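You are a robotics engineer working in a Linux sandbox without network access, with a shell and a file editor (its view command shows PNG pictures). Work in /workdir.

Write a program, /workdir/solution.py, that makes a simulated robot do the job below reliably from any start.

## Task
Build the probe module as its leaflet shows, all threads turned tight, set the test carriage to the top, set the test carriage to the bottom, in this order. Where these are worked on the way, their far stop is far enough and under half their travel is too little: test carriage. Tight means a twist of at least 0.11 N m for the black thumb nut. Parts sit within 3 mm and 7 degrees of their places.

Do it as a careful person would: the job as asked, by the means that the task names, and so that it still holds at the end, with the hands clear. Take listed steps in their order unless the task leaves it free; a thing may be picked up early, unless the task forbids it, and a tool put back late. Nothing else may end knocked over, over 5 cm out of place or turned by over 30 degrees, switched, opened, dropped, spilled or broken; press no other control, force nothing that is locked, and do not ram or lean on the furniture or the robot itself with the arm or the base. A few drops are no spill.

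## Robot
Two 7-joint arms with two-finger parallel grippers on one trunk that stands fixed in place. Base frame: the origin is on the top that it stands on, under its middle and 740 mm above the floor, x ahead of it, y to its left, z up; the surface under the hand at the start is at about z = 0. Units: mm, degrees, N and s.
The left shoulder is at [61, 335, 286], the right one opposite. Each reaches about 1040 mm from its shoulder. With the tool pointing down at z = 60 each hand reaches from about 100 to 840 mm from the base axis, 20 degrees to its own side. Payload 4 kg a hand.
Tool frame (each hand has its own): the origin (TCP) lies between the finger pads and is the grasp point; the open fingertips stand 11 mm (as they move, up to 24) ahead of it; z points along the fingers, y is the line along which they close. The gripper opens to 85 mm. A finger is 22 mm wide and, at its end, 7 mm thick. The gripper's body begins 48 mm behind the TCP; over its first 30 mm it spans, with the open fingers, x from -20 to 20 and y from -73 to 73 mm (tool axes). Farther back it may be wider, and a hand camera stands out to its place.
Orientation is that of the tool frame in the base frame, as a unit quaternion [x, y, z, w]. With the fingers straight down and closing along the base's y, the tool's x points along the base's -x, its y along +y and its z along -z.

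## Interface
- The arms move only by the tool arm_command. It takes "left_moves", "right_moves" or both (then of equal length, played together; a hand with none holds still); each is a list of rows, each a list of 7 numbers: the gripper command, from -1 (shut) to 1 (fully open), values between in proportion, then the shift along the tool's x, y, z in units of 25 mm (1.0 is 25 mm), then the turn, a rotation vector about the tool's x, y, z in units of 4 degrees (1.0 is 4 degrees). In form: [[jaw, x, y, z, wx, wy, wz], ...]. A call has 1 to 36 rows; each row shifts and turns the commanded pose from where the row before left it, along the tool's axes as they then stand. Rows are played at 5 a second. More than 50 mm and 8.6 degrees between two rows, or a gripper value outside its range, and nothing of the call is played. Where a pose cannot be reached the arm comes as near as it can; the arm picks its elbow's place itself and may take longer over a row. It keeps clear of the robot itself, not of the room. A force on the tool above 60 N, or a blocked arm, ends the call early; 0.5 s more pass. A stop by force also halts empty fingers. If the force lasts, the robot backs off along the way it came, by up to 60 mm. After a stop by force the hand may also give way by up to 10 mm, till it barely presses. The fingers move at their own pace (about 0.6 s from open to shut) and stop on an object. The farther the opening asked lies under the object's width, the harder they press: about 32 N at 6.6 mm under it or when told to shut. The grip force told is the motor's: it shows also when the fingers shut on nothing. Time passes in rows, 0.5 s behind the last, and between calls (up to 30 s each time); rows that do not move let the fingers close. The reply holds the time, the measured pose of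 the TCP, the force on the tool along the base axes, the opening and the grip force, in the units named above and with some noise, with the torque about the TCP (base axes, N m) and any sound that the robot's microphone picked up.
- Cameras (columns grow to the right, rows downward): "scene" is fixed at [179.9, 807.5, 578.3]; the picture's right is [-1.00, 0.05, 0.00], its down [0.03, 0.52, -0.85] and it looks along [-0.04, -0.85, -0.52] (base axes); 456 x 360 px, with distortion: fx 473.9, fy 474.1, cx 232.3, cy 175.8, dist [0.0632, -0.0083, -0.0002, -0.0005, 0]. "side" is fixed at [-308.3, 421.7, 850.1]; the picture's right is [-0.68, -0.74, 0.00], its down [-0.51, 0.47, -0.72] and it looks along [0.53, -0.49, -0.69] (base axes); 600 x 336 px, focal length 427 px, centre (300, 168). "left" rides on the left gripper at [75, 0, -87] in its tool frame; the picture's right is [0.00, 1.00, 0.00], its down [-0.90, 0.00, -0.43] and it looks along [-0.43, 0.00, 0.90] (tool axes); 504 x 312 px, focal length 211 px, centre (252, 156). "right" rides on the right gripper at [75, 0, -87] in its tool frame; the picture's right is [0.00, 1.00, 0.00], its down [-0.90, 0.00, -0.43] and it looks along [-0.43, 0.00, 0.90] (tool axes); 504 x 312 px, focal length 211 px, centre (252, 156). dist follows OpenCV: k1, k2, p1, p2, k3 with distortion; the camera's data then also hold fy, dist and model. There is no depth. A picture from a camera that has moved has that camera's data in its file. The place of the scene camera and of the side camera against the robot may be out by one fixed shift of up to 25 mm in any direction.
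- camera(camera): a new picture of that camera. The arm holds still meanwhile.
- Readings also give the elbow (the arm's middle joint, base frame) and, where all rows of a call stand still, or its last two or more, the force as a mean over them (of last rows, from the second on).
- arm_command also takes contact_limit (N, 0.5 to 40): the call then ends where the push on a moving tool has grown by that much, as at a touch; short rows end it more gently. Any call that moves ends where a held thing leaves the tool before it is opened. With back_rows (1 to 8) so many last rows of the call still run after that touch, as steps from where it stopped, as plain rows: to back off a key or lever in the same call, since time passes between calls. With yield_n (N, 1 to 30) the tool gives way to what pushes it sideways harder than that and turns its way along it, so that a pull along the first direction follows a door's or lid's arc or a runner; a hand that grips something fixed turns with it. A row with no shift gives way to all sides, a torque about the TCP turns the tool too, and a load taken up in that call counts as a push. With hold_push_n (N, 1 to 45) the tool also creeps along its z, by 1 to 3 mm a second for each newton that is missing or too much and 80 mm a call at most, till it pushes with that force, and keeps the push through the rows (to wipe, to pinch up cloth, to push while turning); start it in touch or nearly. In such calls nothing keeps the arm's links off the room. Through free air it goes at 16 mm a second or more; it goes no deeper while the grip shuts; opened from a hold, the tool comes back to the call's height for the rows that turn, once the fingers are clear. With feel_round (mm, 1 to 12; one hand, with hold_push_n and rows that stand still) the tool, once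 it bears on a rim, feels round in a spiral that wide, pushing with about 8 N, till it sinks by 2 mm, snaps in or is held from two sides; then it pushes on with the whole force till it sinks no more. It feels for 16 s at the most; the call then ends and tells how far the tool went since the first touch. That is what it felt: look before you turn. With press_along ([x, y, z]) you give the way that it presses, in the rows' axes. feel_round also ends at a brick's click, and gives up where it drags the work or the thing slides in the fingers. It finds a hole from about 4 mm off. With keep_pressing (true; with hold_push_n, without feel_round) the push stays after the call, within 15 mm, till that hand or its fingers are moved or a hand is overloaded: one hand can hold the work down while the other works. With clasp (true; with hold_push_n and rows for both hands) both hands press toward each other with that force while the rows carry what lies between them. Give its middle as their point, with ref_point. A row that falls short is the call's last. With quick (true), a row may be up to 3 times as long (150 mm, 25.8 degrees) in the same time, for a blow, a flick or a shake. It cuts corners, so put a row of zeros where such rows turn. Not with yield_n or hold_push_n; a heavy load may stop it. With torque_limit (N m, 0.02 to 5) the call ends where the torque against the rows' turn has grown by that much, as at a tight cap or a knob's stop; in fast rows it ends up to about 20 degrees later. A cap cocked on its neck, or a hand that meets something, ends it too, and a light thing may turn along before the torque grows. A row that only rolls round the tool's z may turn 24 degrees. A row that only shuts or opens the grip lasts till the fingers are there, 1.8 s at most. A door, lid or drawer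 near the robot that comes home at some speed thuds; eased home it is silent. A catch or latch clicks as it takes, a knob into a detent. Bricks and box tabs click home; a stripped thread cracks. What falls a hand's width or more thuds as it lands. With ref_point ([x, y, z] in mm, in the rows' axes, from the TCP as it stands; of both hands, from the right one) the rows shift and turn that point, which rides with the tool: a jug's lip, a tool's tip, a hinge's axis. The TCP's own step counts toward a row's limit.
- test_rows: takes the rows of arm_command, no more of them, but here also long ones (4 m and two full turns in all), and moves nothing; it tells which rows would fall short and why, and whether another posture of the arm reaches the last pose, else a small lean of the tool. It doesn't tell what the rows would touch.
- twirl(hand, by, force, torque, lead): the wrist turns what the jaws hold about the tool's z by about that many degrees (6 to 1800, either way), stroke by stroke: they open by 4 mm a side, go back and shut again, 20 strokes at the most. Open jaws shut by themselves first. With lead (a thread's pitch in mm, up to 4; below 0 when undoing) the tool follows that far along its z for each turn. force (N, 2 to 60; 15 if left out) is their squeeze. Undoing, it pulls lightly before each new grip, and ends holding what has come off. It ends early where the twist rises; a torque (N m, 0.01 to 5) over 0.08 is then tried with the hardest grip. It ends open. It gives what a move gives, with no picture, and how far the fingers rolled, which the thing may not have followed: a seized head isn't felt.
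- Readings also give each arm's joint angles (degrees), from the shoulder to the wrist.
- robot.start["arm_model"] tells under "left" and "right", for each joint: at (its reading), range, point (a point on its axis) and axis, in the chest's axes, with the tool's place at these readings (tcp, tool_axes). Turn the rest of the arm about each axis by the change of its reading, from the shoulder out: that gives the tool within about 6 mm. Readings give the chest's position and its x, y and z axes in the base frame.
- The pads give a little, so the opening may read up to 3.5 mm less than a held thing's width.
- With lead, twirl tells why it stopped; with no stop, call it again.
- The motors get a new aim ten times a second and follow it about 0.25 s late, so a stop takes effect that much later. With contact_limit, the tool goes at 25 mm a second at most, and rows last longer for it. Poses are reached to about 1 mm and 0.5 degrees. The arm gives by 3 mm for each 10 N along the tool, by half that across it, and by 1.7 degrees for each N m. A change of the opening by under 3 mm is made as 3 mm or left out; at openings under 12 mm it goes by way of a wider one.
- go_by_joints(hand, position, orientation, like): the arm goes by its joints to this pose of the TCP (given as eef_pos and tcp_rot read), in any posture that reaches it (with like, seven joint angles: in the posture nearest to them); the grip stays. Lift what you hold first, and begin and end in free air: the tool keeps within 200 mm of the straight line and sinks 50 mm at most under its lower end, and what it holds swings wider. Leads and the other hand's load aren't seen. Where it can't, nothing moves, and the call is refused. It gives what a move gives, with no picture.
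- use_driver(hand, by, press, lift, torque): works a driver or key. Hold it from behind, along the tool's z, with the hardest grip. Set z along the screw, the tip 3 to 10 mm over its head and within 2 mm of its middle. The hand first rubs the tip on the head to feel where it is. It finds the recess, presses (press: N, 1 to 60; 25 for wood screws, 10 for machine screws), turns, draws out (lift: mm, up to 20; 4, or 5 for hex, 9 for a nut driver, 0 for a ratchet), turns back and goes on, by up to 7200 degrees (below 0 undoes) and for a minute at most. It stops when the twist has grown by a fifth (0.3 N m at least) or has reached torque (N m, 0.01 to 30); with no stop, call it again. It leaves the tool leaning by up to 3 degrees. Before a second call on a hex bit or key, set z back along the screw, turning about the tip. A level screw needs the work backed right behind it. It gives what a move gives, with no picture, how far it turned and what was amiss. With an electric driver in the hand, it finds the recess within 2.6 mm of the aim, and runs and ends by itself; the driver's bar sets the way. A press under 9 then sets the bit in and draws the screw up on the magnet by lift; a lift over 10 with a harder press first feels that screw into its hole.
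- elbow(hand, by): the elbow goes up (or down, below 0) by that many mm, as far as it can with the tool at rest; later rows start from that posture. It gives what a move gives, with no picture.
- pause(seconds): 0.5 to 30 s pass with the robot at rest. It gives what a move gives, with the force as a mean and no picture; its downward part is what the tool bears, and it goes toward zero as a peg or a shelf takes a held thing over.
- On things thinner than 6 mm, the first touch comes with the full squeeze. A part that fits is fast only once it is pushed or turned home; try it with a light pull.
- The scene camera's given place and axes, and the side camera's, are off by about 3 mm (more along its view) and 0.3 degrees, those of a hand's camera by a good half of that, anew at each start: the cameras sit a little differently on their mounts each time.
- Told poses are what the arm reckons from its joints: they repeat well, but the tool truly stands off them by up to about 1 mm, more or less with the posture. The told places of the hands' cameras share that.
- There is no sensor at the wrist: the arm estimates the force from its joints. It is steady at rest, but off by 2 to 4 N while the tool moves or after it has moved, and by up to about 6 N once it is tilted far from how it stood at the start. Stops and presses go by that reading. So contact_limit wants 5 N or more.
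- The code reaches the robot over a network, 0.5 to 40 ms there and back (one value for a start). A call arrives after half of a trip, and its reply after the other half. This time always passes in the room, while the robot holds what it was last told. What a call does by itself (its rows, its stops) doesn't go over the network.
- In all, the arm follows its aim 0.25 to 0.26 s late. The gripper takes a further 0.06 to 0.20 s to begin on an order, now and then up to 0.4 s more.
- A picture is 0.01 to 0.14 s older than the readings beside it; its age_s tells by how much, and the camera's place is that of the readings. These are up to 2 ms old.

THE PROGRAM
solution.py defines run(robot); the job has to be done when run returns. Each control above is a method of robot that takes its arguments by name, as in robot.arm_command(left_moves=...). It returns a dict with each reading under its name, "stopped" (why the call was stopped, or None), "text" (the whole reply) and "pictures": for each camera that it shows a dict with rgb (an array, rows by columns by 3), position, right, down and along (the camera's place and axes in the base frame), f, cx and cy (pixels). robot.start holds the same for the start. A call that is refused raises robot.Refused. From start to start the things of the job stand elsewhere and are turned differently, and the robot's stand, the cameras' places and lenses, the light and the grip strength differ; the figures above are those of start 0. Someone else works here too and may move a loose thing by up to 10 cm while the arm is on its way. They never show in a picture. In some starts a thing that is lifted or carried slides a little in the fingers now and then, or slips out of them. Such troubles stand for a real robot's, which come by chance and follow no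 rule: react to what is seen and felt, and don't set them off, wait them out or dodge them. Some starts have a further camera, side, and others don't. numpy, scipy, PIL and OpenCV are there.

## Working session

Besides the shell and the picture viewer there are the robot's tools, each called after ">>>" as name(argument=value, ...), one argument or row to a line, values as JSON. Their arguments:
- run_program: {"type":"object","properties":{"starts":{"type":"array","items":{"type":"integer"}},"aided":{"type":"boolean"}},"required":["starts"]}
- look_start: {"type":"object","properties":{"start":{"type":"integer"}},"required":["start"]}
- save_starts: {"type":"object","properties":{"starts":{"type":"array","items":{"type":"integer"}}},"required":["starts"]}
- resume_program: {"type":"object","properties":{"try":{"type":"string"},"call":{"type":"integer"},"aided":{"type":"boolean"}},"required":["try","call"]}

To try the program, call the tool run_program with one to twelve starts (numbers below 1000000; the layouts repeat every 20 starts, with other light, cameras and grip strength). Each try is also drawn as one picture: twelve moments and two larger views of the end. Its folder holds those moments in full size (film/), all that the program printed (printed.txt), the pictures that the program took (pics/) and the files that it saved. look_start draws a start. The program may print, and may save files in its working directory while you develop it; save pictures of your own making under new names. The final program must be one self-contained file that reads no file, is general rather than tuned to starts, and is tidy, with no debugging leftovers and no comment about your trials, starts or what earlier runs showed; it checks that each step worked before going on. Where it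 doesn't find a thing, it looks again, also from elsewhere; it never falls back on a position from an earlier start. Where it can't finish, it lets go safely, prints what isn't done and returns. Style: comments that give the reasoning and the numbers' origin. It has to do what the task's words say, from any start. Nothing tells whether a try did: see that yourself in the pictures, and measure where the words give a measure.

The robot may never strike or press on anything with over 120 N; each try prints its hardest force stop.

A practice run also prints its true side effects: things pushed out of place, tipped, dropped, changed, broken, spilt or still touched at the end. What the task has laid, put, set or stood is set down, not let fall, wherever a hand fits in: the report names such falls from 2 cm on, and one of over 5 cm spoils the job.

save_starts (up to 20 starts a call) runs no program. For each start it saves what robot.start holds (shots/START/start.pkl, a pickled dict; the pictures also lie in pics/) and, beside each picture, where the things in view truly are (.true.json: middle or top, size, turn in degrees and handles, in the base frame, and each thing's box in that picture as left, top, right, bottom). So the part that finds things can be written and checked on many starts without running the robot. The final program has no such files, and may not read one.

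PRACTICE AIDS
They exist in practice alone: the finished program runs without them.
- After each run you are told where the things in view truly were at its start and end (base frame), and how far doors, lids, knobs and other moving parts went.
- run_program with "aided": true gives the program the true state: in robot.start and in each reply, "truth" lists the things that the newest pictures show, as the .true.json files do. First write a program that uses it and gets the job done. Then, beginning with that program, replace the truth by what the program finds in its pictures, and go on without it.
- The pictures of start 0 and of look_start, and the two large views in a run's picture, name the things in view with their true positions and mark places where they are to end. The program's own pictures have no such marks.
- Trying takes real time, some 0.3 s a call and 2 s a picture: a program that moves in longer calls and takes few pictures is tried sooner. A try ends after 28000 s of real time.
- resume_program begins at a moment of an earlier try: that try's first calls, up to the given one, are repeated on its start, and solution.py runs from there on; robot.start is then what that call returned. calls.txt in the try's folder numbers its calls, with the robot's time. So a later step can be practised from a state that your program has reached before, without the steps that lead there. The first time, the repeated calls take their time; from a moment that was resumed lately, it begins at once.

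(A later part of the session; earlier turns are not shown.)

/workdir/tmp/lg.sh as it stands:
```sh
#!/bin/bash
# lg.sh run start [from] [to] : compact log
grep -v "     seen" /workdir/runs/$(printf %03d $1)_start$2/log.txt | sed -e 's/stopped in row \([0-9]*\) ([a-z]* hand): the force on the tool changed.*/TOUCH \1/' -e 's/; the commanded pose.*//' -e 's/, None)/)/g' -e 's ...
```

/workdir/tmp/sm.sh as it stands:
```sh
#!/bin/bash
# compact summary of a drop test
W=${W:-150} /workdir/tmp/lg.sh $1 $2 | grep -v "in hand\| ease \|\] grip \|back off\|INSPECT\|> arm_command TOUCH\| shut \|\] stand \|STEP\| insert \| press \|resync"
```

```bash
cd /workdir; W=165 tmp/sm.sh 39 28
```

```text
0#0] CASE {'steps': [[0, 'u'], [1, 'f'], [2, 'f'], [3, 'f']]}
0#0] FLIP guide bush 90 25
0#1] > go_by_joints head pan, tilt: [-13.2, 61.7]
5#2] > arm_command head pan, tilt: [-13.2, 61.7]
6#3] > go_by_joints head pan, tilt: [-13.2, 61.7]
10#4] > go_by_joints head pan, tilt: [-13.2, 61.7]
14#5] > arm_command head pan, tilt: [-13.2, 61.7]
15#7] > arm_command head pan, tilt: [-13.2, 61.7]
16#8] near 0.82 [0. 0.04 0.27 0.05 0.2 ] [0.84] [172.1 154.4 10. ] 0.0 176.0 [([172, 154, 10], 0, 176.0)]
16#9] > arm_command head pan, tilt: [-13.2, 61.7]
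18#10] > arm_command head pan, tilt: [-13.2, 61.7]
20#11] > arm_command head pan, tilt: [-13.2, 61.7]
22#13] > arm_command head pan, tilt: [-13.2, 61.7]
24#14] > arm_command head pan, tilt: [-13.2, 61.7]
25#15] ASIDE [201. 174. 22.] 30 65 [-22. 58. -35. 118. -10. 64. 146.]
25#16] > go_by_joints head pan, tilt: [-13.2, 61.7]
29#17] > go_by_joints head pan, tilt: [-13.2, 61.7]
33#18] > arm_command head pan, tilt: [-13.2, 61.7]
34#19] ASIDE [201. 174. 22.] 30 65 [-22. 58. -35. 118. -10. 64. 146.]
34#20] > arm_command head pan, tilt: [-13.2, 61.7]
37#21] > arm_command head pan, tilt: [-13.2, 61.7] | TOUCH 10
39#21] down [-0.4 -0.2 0. ] [-1.7 1.5 2.3]
39#22] > go_by_joints head pan, tilt: [-13.2, 61.7]
40#23] > arm_command head pan, tilt: [-13.2, 61.7]
41#24] > arm_command head pan, tilt: [-13.2, 61.7]
42#25] > arm_command head pan, tilt: [-13.2, 61.7]
44#25] NOFLIP guide bush
44#26] > arm_command head pan, tilt: [-13.2, 61.7]
45#27] > arm_command head pan, tilt: [-13.2, 61.7]
47#28] > go_by_joints head pan, tilt: [-13.2, 61.7]
49#29] > go_by_joints head pan, tilt: [-13.2, 61.7]
50#30] > arm_command head pan, tilt: [-13.2, 61.7]
51#32] > go_by_joints head pan, tilt: [-13.2, 61.7]
56#33] > go_by_joints head pan, tilt: [-13.2, 61.7]
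60#34] > arm_command head pan, tilt: [-13.2, 61.7]
61#36] > go_by_joints head pan, tilt: [-13.2, 61.7]
63#37] > go_by_joints head pan, tilt: [-13.2, 61.7]
64#38] > arm_command head pan, tilt: [-13.2, 61.7]
65#40] > go_by_joints head pan, tilt: [-13.2, 61.7]
66#41] > go_by_joints head pan, tilt: [-13.2, 61.7]
68#42] > arm_command head pan, tilt: [-13.2, 61.7]
69#43] FOUND guide bush [-158.6 157.5 10.9] 92 30 0.51 foot -0.3 level 1 next 0.39 [186.4 162.5 10.9] [([186, 163, 11], 90, 120.0)]
69#43] ends 170 55 []
69#43] PLAN guide bush [186.4 162.5 10.8] 90 30 0.51 left yaw -150 lean 35 open 36 cost 13.2 tipped 0 [6. 29. 0. 122. -23. 61. -19.] [([186, 163, 11], 90, 120.0)]
69#44] > arm_command head pan, tilt: [-13.2, 61.7]
81#45] > go_by_joints head pan, tilt: [-13.2, 61.7]
82#46] > arm_command head pan, tilt: [-13.2, 61.7]
83#47] PLAN guide bush [186.4 162.5 10.8] 90 30 0.51 left yaw -150 lean 35 open 36 cost 13.1 tipped 0 [6. 29. 0. 122. -23. 61. -19.] [([186, 163, 11], 90, 120.0)]
83#48] > arm_command head pan, tilt: [-13.2, 61.7]
86#49] ends 146 103 []
86#49] near 0.81 [] [0.85] [186.4 162.5 10.8] 90.0 30.5 [([186, 163, 11], 90, 120.0)]
86#50] > arm_command head pan, tilt: [-13.2, 61.7]
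87#51] > arm_command head pan, tilt: [-13.2, 61.7]
89#52] > arm_command head pan, tilt: [-13.2, 61.7]
91#54] > arm_command head pan, tilt: [-13.2, 61.7]
93#55] > arm_command head pan, tilt: [-13.2, 61.7]
94#56] ASIDE [202. 165. 27.] 0 55 [58. 59. 56. 112. -38. 98. -153.]
94#56] REFUSED go_by_joints it found no way there; nothing moved
94#56] TROUBLE go_by_joints was refused: it found no way there; nothing moved
94#57] > arm_command head pan, tilt: [-13.2, 61.7]
95#57] ASIDE [202. 165. 27.] 0 55 [9. 48. -20. 110. -9. 74. 157.]
95#57] REFUSED go_by_joints it found no way there; nothing moved
95#57] TROUBLE go_by_joints was refused: it found no way there; nothing moved
95#58] > arm_command head pan, tilt: [-13.2, 61.7]
96#58] ASIDE [200. 173. 27.] 30 55 [-32. 59. -55. 122. 5. 57. 123.]
96#58] REFUSED go_by_joints it found no way there; nothing moved
96#58] TROUBLE go_by_joints was refused: it found no way there; nothing moved
96#59] > arm_command head pan, tilt: [-13.2, 61.7]
97#59] ASIDE [202. 165. 27.] 0 55 [-11. 61. -54. 109. 11. 74. 129.]
97#59] REFUSED go_by_joints it found no way there; nothing moved
97#59] TROUBLE go_by_joints was refused: it found no way there; nothing moved
97#60] > arm_command head pan, tilt: [-13.2, 61.7]
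98#60] ASIDE [200. 173. 27.] 30 55 [-40. 80. -79. 122. 29. 65. 91.]
98#61] > go_by_joints head pan, tilt: [-13.2, 61.7]
102#62] > go_by_joints head pan, tilt: [-13.2, 61.7]
106#63] > arm_command head pan, tilt: [-13.2, 61.7]
106#64] ASIDE [200. 133. 27.] 30 55 [-33. 80. -79. 121. 29. 60. 88.]
106#65] > arm_command head pan, tilt: [-13.2, 61.7]
109#66] > arm_command head pan, tilt: [-13.2, 61.7] | TOUCH 10
112#66] down [0. -0.1 -0.5] [-1.7 -0.1 2. ]
112#67] > go_by_joints head pan, tilt: [-13.2, 61.7]
113#68] > arm_command head pan, tilt: [-13.2, 61.7]
113#69] > arm_command head pan, tilt: [-13.2, 61.7]
115#70] > arm_command head pan, tilt: [-13.2, 61.7]
117#70] PLAN guide bush [185. 125. 10.] 0 -150 0.42 left yaw -27 lean 15 open 36 cost 10.4 tipped None [19. 23. -38. 119. 8. 56. 145.] [([185, 165, 100], 0, -49.0)]
117#71] > go_by_joints head pan, tilt: [-13.2, 61.7]
123#72] > arm_command head pan, tilt: [-13.2, 61.7]
124#73] PLAN guide bush [185. 125. 10.] 0 -150 0.42 left yaw -27 lean 15 open 36 cost 8.6 tipped None [19. 23. -38. 119. 8. 56. 145.] [([185, 125, 10], 0, -49.0)]
124#74] > arm_command head pan, tilt: [-13.2, 61.7]
129#75] ends 122 132 []
129#75] near 0.89 [] [0.73] [186.2 124.6 10. ] 180.0 30.0 [([185, 125, 10], 0, -49.0)]
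129#76] > arm_command head pan, tilt: [-13.2, 61.7]
130#76] PLAN guide bush [186.2 124.6 10. ] 180 30 0.42 left yaw 41 lean 55 open 36 cost 16.3 tipped 90 [-19. 50. -20. 115. -20. 63. 156.] [([185, 125, 10], 0, -49.0)
130#77] > go_by_joints head pan, tilt: [-13.2, 61.7]
133#78] > arm_command head pan, tilt: [-13.2, 61.7]
133#79] PLAN guide bush [186.2 124.6 10. ] 180 30 0.42 left yaw 41 lean 55 open 36 cost 15.5 tipped 90 [-19. 50. -20. 115. -20. 63. 156.] [([185, 125, 10], 0, -49.0)
133#80] > arm_command head pan, tilt: [-13.2, 61.7]
136#81] ends 114 149 []
136#81] near 0.57 [] [0.86] [185.6 125.1 10. ] 0.0 -150.0 [([185, 125, 10], 0, -49.0)]
136#82] > arm_command head pan, tilt: [-13.2, 61.7]
137#82] PLAN guide bush [185.6 125.1 10. ] 0 -150 0.42 left yaw -60 lean 15 open 36 cost 10.2 tipped None [17. 33. -60. 116. 26. 65. 149.] [([185, 125, 10], 0, -49.0
137#83] > go_by_joints head pan, tilt: [-13.2, 61.7]
143#84] > arm_command head pan, tilt: [-13.2, 61.7]
144#85] PLAN guide bush [185.6 125.1 10. ] 0 -150 0.42 left yaw -60 lean 15 open 36 cost 9.0 tipped None [17. 33. -60. 116. 26. 65. 149.] [([185, 125, 10], 0, -49.0)
144#86] > arm_command head pan, tilt: [-13.2, 61.7]
148#87] ends 124 142 []
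148#87] near 0.92 [] [0.8] [185.8 123.3 10. ] 180.0 30.0 [([185, 125, 10], 0, -49.0)]
148#88] > arm_command head pan, tilt: [-13.2, 61.7]
150#88] PLAN guide bush [185.8 123.3 10. ] 180 30 0.42 left yaw 15 lean 55 open 36 cost 18.6 tipped 90 [-24. 83. -76. 96. 29. 85. 104.] [([185, 125, 10], 0, -49.0)]
150#89] > go_by_joints head pan, tilt: [-13.2, 61.7]
153#90] > arm_command head pan, tilt: [-13.2, 61.7]
154#91] PLAN guide bush [185.8 123.3 10. ] 180 30 0.42 left yaw 15 lean 55 open 36 cost 16.9 tipped 90 [-24. 83. -76. 96. 29. 85. 104.] [([185, 125, 10], 0, -49.0)]
154#92] > arm_command head pan, tilt: [-13.2, 61.7]
156#93] ends 120 149 []
156#93] near 0.61 [] [0.86] [185.1 124.9 10. ] 0.0 -150.0 [([185, 125, 10], 0, -49.0)]
156#94] > arm_command head pan, tilt: [-13.2, 61.7]
158#94] PLAN guide bush [185.1 124.9 10. ] 0 -150 0.42 right yaw 42 lean 0 open 36 cost 10.9 tipped None [74. 31. 0. 95. 0. 55. 148.] [([185, 125, 10], 0, -49.0)]
158#95] > go_by_joints head pan, tilt: [-13.2, 61.7]
163#96] > go_by_joints head pan, tilt: [-13.2, 61.7]
165#97] > arm_command head pan, tilt: [-13.2, 61.7]
167#98] > go_by_joints head pan, tilt: [-13.2, 61.7]
169#99] > go_by_joints head pan, tilt: [-13.2, 61.7]
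171#100] > arm_command head pan, tilt: [-13.2, 61.7]
172#101] PLAN guide bush [185.1 124.9 10. ] 0 -150 0.42 right yaw 42 lean 0 open 36 cost 4.2 tipped None [74. 31. 0. 95. 0. 55. 148.] [([185, 125, 10], 0, -49.0)]
172#102] > arm_command head pan, tilt: [-13.2, 61.7]
175#103] ends 54 51 []
175#103] near 0.27 [] [0.02] [185.1 122.6 10. ] 0.0 -150.0 [([230, 158, 10], 0, -49.0)]
175#104] > arm_command head pan, tilt: [-13.2, 61.7]
177#105] > go_by_joints head pan, tilt: [-13.2, 61.7]
178#106] > arm_command head pan, tilt: [-13.2, 61.7]
179#108] > go_by_joints head pan, tilt: [-13.2, 61.7]
187#109] > arm_command head pan, tilt: [-13.2, 61.7]
188#111] > go_by_joints head pan, tilt: [-13.2, 61.7]
190#112] > go_by_joints head pan, tilt: [-13.2, 61.7]
191#113] > arm_command head pan, tilt: [-13.2, 61.7]
192#115] > go_by_joints head pan, tilt: [-13.2, 61.7]
195#116] > go_by_joints head pan, tilt: [-13.2, 61.7]
196#117] > arm_command head pan, tilt: [-13.2, 61.7]
197#118] FOUND guide bush [-106.9 157.8 9.1] 0 0 0.75 foot -0.9 level 1 next 0.4 [238.1 162.8 9.1] [([237, 163, 10], 0, -49.0)]
197#118] ends 277 125 []
197#118] PLAN guide bush [238.1 162.8 10. ] 0 0 0.75 right yaw -165 lean 0 open 36 cost 6.3 tipped None [70. 37. -0. 83. 0. 60. -55.] [([237, 163, 10], 0, -49.0)]
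197#119] > arm_command head pan, tilt: [-13.2, 61.7]
210#120] > go_by_joints head pan, tilt: [-13.2, 61.7]
213#121] > go_by_joints head pan, tilt: [-13.2, 61.7]
215#122] > arm_command head pan, tilt: [-13.2, 61.7]
216#123] PLAN guide bush [238.1 162.8 10. ] 0 0 0.75 right yaw -165 lean 0 open 36 cost 3.9 tipped None [70. 37. -0. 83. 0. 60. -55.] [([237, 163, 10], 0, -49.0)]
216#124] > arm_command head pan, tilt: [-13.2, 61.7]
219#125] ends 129 106 []
219#125] near 0.76 [] [0.74] [239. 163.4 10. ] 0.0 0.0 [([237, 163, 10], 0, -49.0)]
219#126] > arm_command head pan, tilt: [-13.2, 61.7]
220#127] > arm_command head pan, tilt: [-13.2, 61.7]
222#128] > arm_command head pan, tilt: [-13.2, 61.7]
224#130] > arm_command head pan, tilt: [-13.2, 61.7]
226#131] > arm_command head pan, tilt: [-13.2, 61.7]
227#132] PLACE guide bush yaw 180 cost 4.0 [56. 29. 0. 92. -0. 59. -56.]
227#133] > go_by_joints head pan, tilt: [-13.2, 61.7]
229#134] > arm_command head pan, tilt: [-13.2, 61.7]
230#136] > arm_command head pan, tilt: [-13.2, 61.7]
231#138] > arm_command head pan, tilt: [-13.2, 61.7]
232#139] > arm_command head pan, tilt: [-13.2, 61.7] | TOUCH 24
237#140] > arm_command head pan, tilt: [-13.2, 61.7]
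240#140] nudge [0.3 0.2 10.4] [-2.4 -0.9 7.5]
240#141] > arm_command the right tool went since the first touch: [-1.3, -1.3, -10.1] | head pan, tilt: [-13.2, 61.7] | stopped in row 3 (right hand): it sank and be
244#141] feel [-0.7 -1. 0.7] [0. 0.7 2.5]
244#142] > go_by_joints head pan, tilt: [-13.2, 61.7]
244#143] > arm_command head pan, tilt: [-13.2, 61.7]
245#144] > arm_command head pan, tilt: [-13.2, 61.7]
247#145] > go_by_joints head pan, tilt: [-13.2, 61.7]
247#146] > arm_command head pan, tilt: [-13.2, 61.7]
248#147] > arm_command head pan, tilt: [-13.2, 61.7]
249#148] > arm_command head pan, tilt: [-13.2, 61.7]
251#149] > go_by_joints head pan, tilt: [-13.2, 61.7]
253#150] > go_by_joints head pan, tilt: [-13.2, 61.7]
254#151] > arm_command head pan, tilt: [-13.2, 61.7]
255#152] CHECK guide bush [0. 0. -1.] 0.81 0.74 else [0.7 0. 6. ] 0.29 [-0.6 -0.4 -0.2] right -150 [321.4 5.1 54.1] [([321, 5, 55], 0, -65.0)]
255#152] DONE guide bush [([321, 5, 55], 0, -65.0)]
255#152] FLIP plunger 84 39
255#153] > go_by_joints head pan, tilt: [-13.2, 61.7]
263#154] > arm_command head pan, tilt: [-13.2, 61.7]
264#156] > arm_command head pan, tilt: [-13.2, 61.7]
265#157] near 0.65 [0.13 0.14 0.15 0.13] [0.75] [517.2 95.6 28. ] 0.0 -96.0 [([516, 96, 28], 0, -96.0)]
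265#158] > arm_command head pan, tilt: [-13.2, 61.7]
267#159] > arm_command head pan, tilt: [-13.2, 61.7]
269#160] > arm_command head pan, tilt: [-13.2, 61.7]
270#162] > arm_command head pan, tilt: [-13.2, 61.7]
273#163] > arm_command head pan, tilt: [-13.2, 61.7]
274#164] ASIDE [206. 165. 26.] 180 45 [54. 58. 0. 67. -35. 87. -42.]
274#165] > go_by_joints head pan, tilt: [-13.2, 61.7]
277#166] > go_by_joints head pan, tilt: [-13.2, 61.7]
279#167] > arm_command head pan, tilt: [-13.2, 61.7]
280#168] ASIDE [206. 165. 26.] 180 45 [54. 58. 0. 67. -35. 87. -42.]
280#169] > arm_command head pan, tilt: [-13.2, 61.7]
283#170] > arm_command head pan, tilt: [-13.2, 61.7] | TOUCH 13
286#170] down [0.2 0.2 -0.2] [0. 1.6 2. ]
286#171] > go_by_joints head pan, tilt: [-13.2, 61.7]
286#172] > arm_command head pan, tilt: [-13.2, 61.7]
287#173] > arm_command head pan, tilt: [-13.2, 61.7]
288#174] > arm_command head pan, tilt: [-13.2, 61.7]
291#175] > arm_command head pan, tilt: [-13.2, 61.7]
292#176] > arm_command head pan, tilt: [-13.2, 61.7]
293#177] > go_by_joints head pan, tilt: [-13.2, 61.7]
295#178] > go_by_joints head pan, tilt: [-13.2, 61.7]
296#179] > arm_command head pan, tilt: [-13.2, 61.7]
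298#181] > go_by_joints head pan, tilt: [-13.2, 61.7]
300#182] > go_by_joints head pan, tilt: [-13.2, 61.7]
301#183] > arm_command head pan, tilt: [-13.2, 61.7]
302#185] > go_by_joints head pan, tilt: [-13.2, 61.7]
304#186] > go_by_joints head pan, tilt: [-13.2, 61.7]
307#187] > arm_command head pan, tilt: [-13.2, 61.7]
308#189] > go_by_joints head pan, tilt: [-13.2, 61.7]
315#190] > go_by_joints head pan, tilt: [-13.2, 61.7]
319#191] > arm_command head pan, tilt: [-13.2, 61.7]
320#192] FOUND plunger [-160.8 159. 6.4] 81 4 0.52 foot -1.9 level 1 next 0.36 [184.2 164. 6.4] [([184, 165, 8], 82, -83.0)]
320#192] PLAN plunger [184.2 164. 7.9] 84 4 0.52 right yaw -176 lean 19 open 32 cost 10.7 tipped 0 [60. 46. 0. 71. -16. 74. -50.] [([184, 165, 8], 82, -83.0)]
320#193] > arm_command head pan, tilt: [-13.2, 61.7]
334#194] > go_by_joints head pan, tilt: [-13.2, 61.7]
340#195] > arm_command head pan, tilt: [-13.2, 61.7]
341#196] PLAN plunger [184.2 164. 7.9] 84 4 0.52 right yaw -176 lean 19 open 32 cost 9.2 tipped 0 [60. 46. 0. 71. -16. 74. -50.] [([184, 165, 8], 82, -83.0)]
341#197] > arm_command head pan, tilt: [-13.2, 61.7]
344#198] near 0.54 [] [0.56] [184.1 164.5 7.3] 84.4 3.6 [([184, 165, 8], 82, -83.0)]
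344#199] > arm_command head pan, tilt: [-13.2, 61.7]
345#200] > arm_command head pan, tilt: [-13.2, 61.7]
347#201] > arm_command head pan, tilt: [-13.2, 61.7]
349#203] > arm_command head pan, tilt: [-13.2, 61.7]
351#204] > arm_command head pan, tilt: [-13.2, 61.7]
352#205] ASIDE [202. 165. 58.] 0 65 [49. 67. 0. 56. -46. 105. 139.]
352#206] > go_by_joints head pan, tilt: [-13.2, 61.7]
365#207] > arm_command head pan, tilt: [-13.2, 61.7]
366#208] ASIDE [240. -84. 58.] -30 65 [1. 50. -19. 108. -31. 75. 153.]
366#209] > go_by_joints head pan, tilt: [-13.2, 61.7]
369#210] > go_by_joints head pan, tilt: [-13.2, 61.7]
371#211] > go_by_joints head pan, tilt: [-13.2, 61.7]
372#212] > arm_command head pan, tilt: [-13.2, 61.7]
373#213] ASIDE [240. -84. 58.] -30 65 [1. 50. -19. 108. -31. 75. 153.]
373#214] > arm_command head pan, tilt: [-13.2, 61.7]
< truncated lines 237-332 >
...9 0.06] [0.37] [335.9 -110.3 17. ] 0.0 0.0 [([346, -114, 6], 90, -121.0)]
555#315] > arm_command head pan, tilt: [-13.2, 61.7]
556#316] > arm_command head pan, tilt: [-13.2, 61.7]
559#317] > arm_command head pan, tilt: [-13.2, 61.7]
560#318] > arm_command head pan, tilt: [-13.2, 61.7]
562#319] > arm_command head pan, tilt: [-13.2, 61.7]
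564#320] > go_by_joints head pan, tilt: [-13.2, 61.7]
565#321] > arm_command head pan, tilt: [-13.2, 61.7]
567#323] > arm_command head pan, tilt: [-13.2, 61.7]
569#324] > go_by_joints head pan, tilt: [-13.2, 61.7]
572#325] > arm_command head pan, tilt: [-13.2, 61.7]
572#327] > go_by_joints head pan, tilt: [-13.2, 61.7]
580#328] > arm_command head pan, tilt: [-13.2, 61.7]
581#330] > go_by_joints head pan, tilt: [-13.2, 61.7]
583#331] > go_by_joints head pan, tilt: [-13.2, 61.7]
584#332] > arm_command head pan, tilt: [-13.2, 61.7]
585#334] > go_by_joints head pan, tilt: [-13.2, 61.7]
588#335] > go_by_joints head pan, tilt: [-13.2, 61.7]
590#336] > go_by_joints head pan, tilt: [-13.2, 61.7]
593#337] > arm_command head pan, tilt: [-13.2, 61.7]
594#338] FOUND spring [13.6 -114.5 16.6] 14 121 0.16 foot -1.4 level 0 next 0.15 [358.6 -109.5 16.6] [([352, -105, 6], 90, 61.0)]
594#338] PLAN spring [351.5 -105.5 6.1] 90 -30 0.54 right yaw 150 lean 25 open 26 cost 11.1 tipped 0 [15. 36. 0. 97. -19. 67. -35.] [([352, -105, 6], 90, 61.0)]
594#339] > arm_command head pan, tilt: [-13.2, 61.7]
605#340] > go_by_joints head pan, tilt: [-13.2, 61.7]
607#341] > go_by_joints head pan, tilt: [-13.2, 61.7]
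609#342] > arm_command head pan, tilt: [-13.2, 61.7]
610#343] PLAN spring [361.5 -110.4 17. ] 0 0 0.68 right yaw 87 lean 15 open 26 cost 9.6 tipped None [19. 15. 0. 124. -23. 37. -94.] [([352, -105, 6], 90, 61.0)]
610#344] > go_by_joints head pan, tilt: [-13.2, 61.7]
622#345] > arm_command head pan, tilt: [-13.2, 61.7]
623#346] PLAN spring [352.4 -106.3 6.1] 90 -29 0.61 right yaw 151 lean 25 open 26 cost 12.3 tipped 0 [15. 36. 0. 96. -19. 68. -34.] [([352, -105, 6], 90, 61.0)]
623#347] > go_by_joints head pan, tilt: [-13.2, 61.7]
629#348] > arm_command head pan, tilt: [-13.2, 61.7]
629#349] PLAN spring [362. -110.6 17. ] 0 0 0.69 right yaw 88 lean 15 open 26 cost 8.9 tipped None [19. 15. 0. 124. -23. 39. -94.] [([352, -105, 6], 90, 61.0)]
629#350] > go_by_joints head pan, tilt: [-13.2, 61.7]
642#351] > arm_command head pan, tilt: [-13.2, 61.7]
643#352] PLAN spring [352. -106.2 6.1] 90 -29 0.61 right yaw 151 lean 25 open 26 cost 12.7 tipped 0 [16. 36. 0. 96. -19. 68. -34.] [([352, -105, 6], 90, 61.0)]
643#353] > go_by_joints head pan, tilt: [-13.2, 61.7]
648#354] > arm_command head pan, tilt: [-13.2, 61.7]
649#355] PLAN spring [362.2 -110.9 17. ] 0 0 0.71 right yaw 90 lean 15 open 26 cost 8.8 tipped None [19. 15. 0. 123. -23. 40. -91.] [([352, -105, 6], 90, 61.0)]
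649#356] > go_by_joints head pan, tilt: [-13.2, 61.7]
661#357] > arm_command head pan, tilt: [-13.2, 61.7]
662#358] PLAN spring [352.5 -106.4 6.1] 90 -31 0.61 right yaw 149 lean 25 open 26 cost 11.8 tipped 0 [15. 35. 0. 97. -19. 67. -35.] [([352, -105, 6], 90, 61.0)]
662#359] > go_by_joints head pan, tilt: [-13.2, 61.7]
667#360] > arm_command head pan, tilt: [-13.2, 61.7]
668#361] PLAN spring [351.9 -104.9 6.1] 90 -30 0.64 none [([352, -105, 6], 90, 61.0)]
668#362] > go_by_joints head pan, tilt: [-13.2, 61.7]
676#363] > arm_command head pan, tilt: [-13.2, 61.7]
677#364] PLAN spring [352. -104.6 6.1] 90 -32 0.6 right yaw 148 lean 25 open 26 cost 10.1 tipped 0 [15. 35. 0. 97. -20. 67. -36.] [([352, -105, 6], 90, 61.0)]
677#365] > arm_command head pan, tilt: [-13.2, 61.7]
680#366] > go_by_joints head pan, tilt: [-13.2, 61.7]
682#367] > arm_command head pan, tilt: [-13.2, 61.7]
683#368] PLAN spring [361.7 -110.2 17. ] 0 0 0.68 right yaw 86 lean 15 open 26 cost 9.6 tipped None [20. 15. 0. 125. -23. 37. -95.] [([352, -105, 6], 90, 61.0)]
683#369] > go_by_joints head pan, tilt: [-13.2, 61.7]
696#370] > arm_command head pan, tilt: [-13.2, 61.7]
697#371] PLAN spring [352.2 -106.6 6.1] 90 -29 0.6 right yaw 151 lean 25 open 26 cost 12.4 tipped 0 [15. 36. 0. 96. -19. 68. -34.] [([352, -105, 6], 90, 61.0)]
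697#372] > go_by_joints head pan, tilt: [-13.2, 61.7]
702#373] > arm_command head pan, tilt: [-13.2, 61.7]
703#374] PLAN spring [364.9 -111.8 17. ] 0 0 0.7 right yaw 146 lean 0 open 26 cost 3.5 tipped None [35. 20. 0. 113. -0. 47. -69.] [([352, -105, 6], 90, 61.0)]
703#375] > go_by_joints head pan, tilt: [-13.2, 61.7]
707#376] > arm_command head pan, tilt: [-13.2, 61.7]
708#377] TROUBLE the spring could not be taken
708#378] > arm_command head pan, tilt: [-13.2, 61.7]
710#378] PLAN spring [362.4 -110.4 17. ] 0 0 0.65 right yaw 80 lean 15 open 26 cost 9.5 tipped None [21. 14. 0. 126. -23. 34. -102.] [([352, -105, 6], 90, 61.0)]
710#379] > go_by_joints head pan, tilt: [-13.2, 61.7]
719#380] > arm_command head pan, tilt: [-13.2, 61.7]
720#381] PLAN spring [352.4 -106. 6.1] 90 151 0.56 left yaw -29 lean 25 open 26 cost 14.4 tipped 0 [70. 24. 0. 119. 43. 23. 101.] [([352, -105, 6], 90, 61.0)]
720#382] > go_by_joints head pan, tilt: [-13.2, 61.7]
729#383] > go_by_joints head pan, tilt: [-13.2, 61.7]
736#384] > go_by_joints head pan, tilt: [-13.2, 61.7]
740#385] > go_by_joints head pan, tilt: [-13.2, 61.7]
741#386] > arm_command head pan, tilt: [-13.2, 61.7]
743#387] PLAN spring [341.9 -99.6 17. ] 0 0 0.67 left yaw 39 lean 15 open 26 cost 9.4 tipped None [69. 39. 0. 80. 16. 66. 65.] [([352, -105, 6], 90, 61.0)]
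743#388] > go_by_joints head pan, tilt: [-13.2, 61.7]
755#389] > arm_command head pan, tilt: [-13.2, 61.7]
756#390] PLAN spring [351. -104.6 6.1] 90 150 0.55 left yaw -30 lean 25 open 26 cost 9.8 tipped 0 [70. 24. 0. 120. 44. 23. 102.] [([352, -105, 6], 90, 61.0)]
756#391] > go_by_joints head pan, tilt: [-13.2, 61.7]
761#392] > arm_command head pan, tilt: [-13.2, 61.7]
761#393] PLAN spring [341.8 -99.3 17. ] 0 0 0.72 left yaw 44 lean 15 open 26 cost 8.6 tipped None [69. 40. 0. 78. 15. 68. 61.] [([352, -105, 6], 90, 61.0)]
761#394] > go_by_joints head pan, tilt: [-13.2, 61.7]
773#395] > arm_command head pan, tilt: [-13.2, 61.7]
773#396] PLAN spring [351.4 -104.5 6.1] 90 150 0.56 left yaw -30 lean 25 open 26 cost 9.9 tipped 0 [70. 24. 0. 119. 44. 23. 102.] [([352, -105, 6], 90, 61.0)]
773#397] > go_by_joints head pan, tilt: [-13.2, 61.7]
778#398] > arm_command head pan, tilt: [-13.2, 61.7]
779#399] PLAN spring [341.3 -99.2 17. ] 0 0 0.72 left yaw 10 lean 0 open 26 cost 6.1 tipped None [57. 35. -0. 85. 0. 60. 113.] [([352, -105, 6], 90, 61.0)]
779#400] > go_by_joints head pan, tilt: [-13.2, 61.7]
786#401] > arm_command head pan, tilt: [-13.2, 61.7]
787#402] PLAN spring [340.4 -102.3 17. ] 0 0 0.67 left yaw 18 lean 0 open 26 cost 4.1 tipped None [57. 35. -0. 85. 0. 60. 105.] [([352, -105, 6], 90, 61.0)]
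787#403] > arm_command head pan, tilt: [-13.2, 61.7]
791#404] near 0.07 [0.09 0.04 0.1 ] [0.09] [340.2 -102.2 17. ] 0.0 0.0 [([352, -105, 6], 90, 61.0)]
791#405] > arm_command head pan, tilt: [-13.2, 61.7]
792#406] > go_by_joints head pan, tilt: [-13.2, 61.7]
793#407] > arm_command head pan, tilt: [-13.2, 61.7]
795#408] PLAN spring [351.9 -104.6 6.1] 90 -30 0.62 left yaw 150 lean 25 open 26 cost 14.2 tipped 0 [49. 68. 0. 26. -8. 109. -20.] [([352, -105, 6], 90, 61.0)]
795#409] > arm_command head pan, tilt: [-13.2, 61.7]
798#410] > go_by_joints head pan, tilt: [-13.2, 61.7]
804#411] > arm_command head pan, tilt: [-13.2, 61.7]
805#412] PLAN spring [361.7 -110.5 17. ] 0 0 0.75 left yaw 72 lean 15 open 26 cost 12.1 tipped None [64. 49. -0. 61. 10. 81. 41.] [([352, -105, 6], 90, 61.0)]
805#413] > go_by_joints head pan, tilt: [-13.2, 61.7]
824#414] > arm_command head pan, tilt: [-13.2, 61.7]
825#415] PLAN spring [352.3 -105.3 6.1] 90 -29 0.61 left yaw 151 lean 25 open 26 cost 13.3 tipped 0 [49. 68. 0. 27. -9. 109. -21.] [([352, -105, 6], 90, 61.0)]
825#416] > go_by_joints head pan, tilt: [-13.2, 61.7]
830#417] > arm_command head pan, tilt: [-13.2, 61.7]
831#418] PLAN spring [361.9 -110.6 17. ] 0 0 0.73 left yaw 88 lean 15 open 26 cost 9.1 tipped None [62. 51. -0. 55. 8. 87. 29.] [([352, -105, 6], 90, 61.0)]
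831#419] > go_by_joints head pan, tilt: [-13.2, 61.7]
844#420] > arm_command head pan, tilt: [-13.2, 61.7]
845#421] PLAN spring [352.5 -105.1 6.1] 90 -28 0.6 left yaw 152 lean 25 open 26 cost 13.1 tipped 0 [48. 68. 0. 28. -9. 108. -22.] [([352, -105, 6], 90, 61.0)]
845#422] > go_by_joints head pan, tilt: [-13.2, 61.7]
850#423] > arm_command head pan, tilt: [-13.2, 61.7]
850#424] PLAN spring [363.7 -111.6 17. ] 0 0 0.74 left yaw 144 lean 0 open 26 cost 4.8 tipped None [55. 38. -0. 81. 0. 61. -20.] [([352, -105, 6], 90, 61.0)]
850#425] > go_by_joints head pan, tilt: [-13.2, 61.7]
856#426] > arm_command head pan, tilt: [-13.2, 61.7]
857#427] PLAN spring [363.1 -111.1 17. ] 0 0 0.68 left yaw -170 lean 0 open 26 cost 6.0 tipped None [55. 38. -0. 80. 0. 62. -65.] [([352, -105, 6], 90, 61.0)]
857#428] > go_by_joints head pan, tilt: [-13.2, 61.7]
863#429] > arm_command head pan, tilt: [-13.2, 61.7]
864#430] PLAN spring [365.8 -111.1 17. ] 0 0 0.62 left yaw 160 lean 0 open 26 cost 3.2 tipped None [55. 38. -0. 80. 0. 61. -35.] [([352, -105, 6], 90, 61.0)]
864#431] > go_by_joints head pan, tilt: [-13.2, 61.7]
867#432] > arm_command head pan, tilt: [-13.2, 61.7]
868#433] TROUBLE the spring could not be taken
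868#434] > arm_command head pan, tilt: [-13.2, 61.7]
870#434] PLAN spring [362.2 -110.5 17. ] 0 0 0.57 left yaw 72 lean 15 open 26 cost 11.8 tipped None [64. 49. -0. 61. 10. 81. 41.] [([352, -105, 6], 90, 61.0)]
870#435] > go_by_joints head pan, tilt: [-13.2, 61.7]
889#436] > arm_command head pan, tilt: [-13.2, 61.7]
890#437] PLAN spring [352.1 -105.2 6.1] 90 151 0.54 left yaw -29 lean 25 open 26 cost 9.8 tipped 0 [70. 24. 0. 119. 44. 24. 100.] [([352, -105, 6], 90, 61.0)]
890#438] > go_by_joints head pan, tilt: [-13.2, 61.7]
895#439] > arm_command head pan, tilt: [-13.2, 61.7]
896#440] PLAN spring [342. -99.4 17. ] 0 0 0.76 left yaw 50 lean 15 open 26 cost 10.6 tipped None [68. 42. 0. 76. 14. 70. 57.] [([352, -105, 6], 90, 61.0)]
896#441] > go_by_joints head pan, tilt: [-13.2, 61.7]
909#442] > arm_command head pan, tilt: [-13.2, 61.7]
910#443] PLAN spring [351.5 -105.2 6.1] 90 149 0.56 left yaw -31 lean 25 open 26 cost 9.8 tipped 0 [70. 24. 0. 120. 44. 22. 103.] [([352, -105, 6], 90, 61.0)]
910#444] > go_by_joints head pan, tilt: [-13.2, 61.7]
914#445] > arm_command head pan, tilt: [-13.2, 61.7]
915#446] PLAN spring [342.1 -99.4 17. ] 0 0 0.7 left yaw 50 lean 15 open 26 cost 9.4 tipped None [68. 41. 0. 76. 14. 71. 56.] [([352, -105, 6], 90, 61.0)]
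915#447] > go_by_joints head pan, tilt: [-13.2, 61.7]
927#448] > arm_command head pan, tilt: [-13.2, 61.7]
928#449] PLAN spring [351.9 -105.1 6.1] 90 150 0.58 left yaw -30 lean 25 open 26 cost 9.6 tipped 0 [70. 24. 0. 119. 44. 23. 102.] [([352, -105, 6], 90, 61.0)]
928#450] > go_by_joints head pan, tilt: [-13.2, 61.7]
933#451] > arm_command head pan, tilt: [-13.2, 61.7]
934#452] PLAN spring [340.8 -98.8 17. ] 0 0 0.71 left yaw 56 lean 0 open 26 cost 6.5 tipped None [57. 35. -0. 85. 0. 60. 68.] [([352, -105, 6], 90, 61.0)]
934#453] > go_by_joints head pan, tilt: [-13.2, 61.7]
940#454] > arm_command head pan, tilt: [-13.2, 61.7]
941#455] PLAN spring [351.8 -105. 6.1] 90 151 0.61 left yaw -29 lean 25 open 26 cost 9.2 tipped 0 [70. 24. 0. 119. 44. 23. 101.] [([352, -105, 6], 90, 61.0)]
941#456] > go_by_joints head pan, tilt: [-13.2, 61.7]
945#457] > arm_command head pan, tilt: [-13.2, 61.7]
946#458] PLAN spring [342.5 -99.6 17. ] 0 0 0.72 left yaw 34 lean 15 open 26 cost 8.9 tipped None [69. 38. 0. 83. 16. 64. 70.] [([352, -105, 6], 90, 61.0)]
946#459] > go_by_joints head pan, tilt: [-13.2, 61.7]
957#460] > arm_command head pan, tilt: [-13.2, 61.7]
958#461] PLAN spring [351.6 -104.5 6.1] 90 151 0.56 left yaw -29 lean 25 open 26 cost 9.4 tipped 0 [70. 24. 0. 119. 44. 24. 100.] [([352, -105, 6], 90, 61.0)]
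958#462] > go_by_joints head pan, tilt: [-13.2, 61.7]
962#463] > arm_command head pan, tilt: [-13.2, 61.7]
963#464] PLAN spring [342.1 -99.7 17. ] 0 0 0.7 left yaw 40 lean 15 open 26 cost 9.2 tipped None [69. 39. 0. 80. 15. 67. 64.] [([352, -105, 6], 90, 61.0)]
963#465] > go_by_joints head pan, tilt: [-13.2, 61.7]
975#466] > arm_command head pan, tilt: [-13.2, 61.7]
976#467] PLAN spring [351.4 -105. 6.1] 90 148 0.55 left yaw -32 lean 25 open 26 cost 9.9 tipped 0 [69. 24. 0. 120. 44. 22. 104.] [([352, -105, 6], 90, 61.0)]
976#468] > go_by_joints head pan, tilt: [-13.2, 61.7]
980#469] > arm_command head pan, tilt: [-13.2, 61.7]
981#470] PLAN spring [342.2 -99.2 17. ] 0 0 0.68 left yaw 12 lean 30 open 26 cost 11.2 tipped None [82. 37. 0. 96. 37. 56. 62.] [([352, -105, 6], 90, 61.0)]
981#471] > go_by_joints head pan, tilt: [-13.2, 61.7]
997#472] > arm_command head pan, tilt: [-13.2, 61.7]
998#473] PLAN spring [352. -105. 6.1] 90 151 0.56 left yaw -29 lean 25 open 26 cost 9.4 tipped 0 [70. 24. 0. 119. 44. 23. 101.] [([352, -105, 6], 90, 61.0)]
998#474] > go_by_joints head pan, tilt: [-13.2, 61.7]
1002#475] > arm_command head pan, tilt: [-13.2, 61.7]
1003#476] PLAN spring [341.9 -99.4 17. ] 0 0 0.74 left yaw 58 lean 15 open 26 cost 8.9 tipped None [67. 43. 0. 72. 13. 74. 50.] [([352, -105, 6], 90, 61.0)]
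1003#477] FAILED spring practice: too many calls
1003#478] > arm_command head pan, tilt: [-13.2, 61.7]
1016#479] > arm_command head pan, tilt: [-13.2, 61.7]
1018#479] FLIP sensor board 90 25
1018#480] > go_by_joints head pan, tilt: [-13.2, 61.7]
1024#481] > go_by_joints head pan, tilt: [-13.2, 61.7]
1026#482] > go_by_joints head pan, tilt: [-13.2, 61.7]
1028#483] > arm_command head pan, tilt: [-13.2, 61.7]
1029#485] > arm_command head pan, tilt: [-13.2, 61.7]
1030#486] near 0.57 [0.07 0. 0. 0.1 ] [0.63] [383. 120.3 20. ] 0.0 9.0 [([382, 120, 20], 0, -83.0)]
1030#487] > arm_command head pan, tilt: [-13.2, 61.7]
1031#488] > arm_command head pan, tilt: [-13.2, 61.7]
1034#489] > arm_command head pan, tilt: [-13.2, 61.7]
1035#491] > arm_command head pan, tilt: [-13.2, 61.7]
1038#492] > arm_command head pan, tilt: [-13.2, 61.7]
1039#493] ASIDE [234. 181. 20.] 60 65 [10. 56. 37. 130. -52. 88. -160.]
1039#493] REFUSED go_by_joints it found no way there; nothing moved
1039#493] FAILED sensor board go_by_joints was refused: it found no way there; nothing moved
1039#494] > arm_command head pan, tilt: [-13.2, 61.7]
1040#494] ASIDE [397. 119. 38.] -174 25 [23. 39. 0. 91. -12. 72. -23.]
1040#495] > go_by_joints head pan, tilt: [-13.2, 61.7]
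1042#496] > arm_command head pan, tilt: [-13.2, 61.7]
1042#497] ASIDE [398. 122. 38.] -173 25 [22. 39. 0. 91. -12. 72. -23.]
1042#498] > arm_command head pan, tilt: [-13.2, 61.7]
1045#499] > arm_command head pan, tilt: [-13.2, 61.7] | TOUCH 3
1046#499] down [-0.1 0. 13.5] [-1.3 -0.8 -0.4]
1046#500] > go_by_joints head pan, tilt: [-13.2, 61.7]
1047#501] > arm_command head pan, tilt: [-13.2, 61.7]
1048#502] > arm_command head pan, tilt: [-13.2, 61.7]
1049#503] > arm_command head pan, tilt: [-13.2, 61.7]
```

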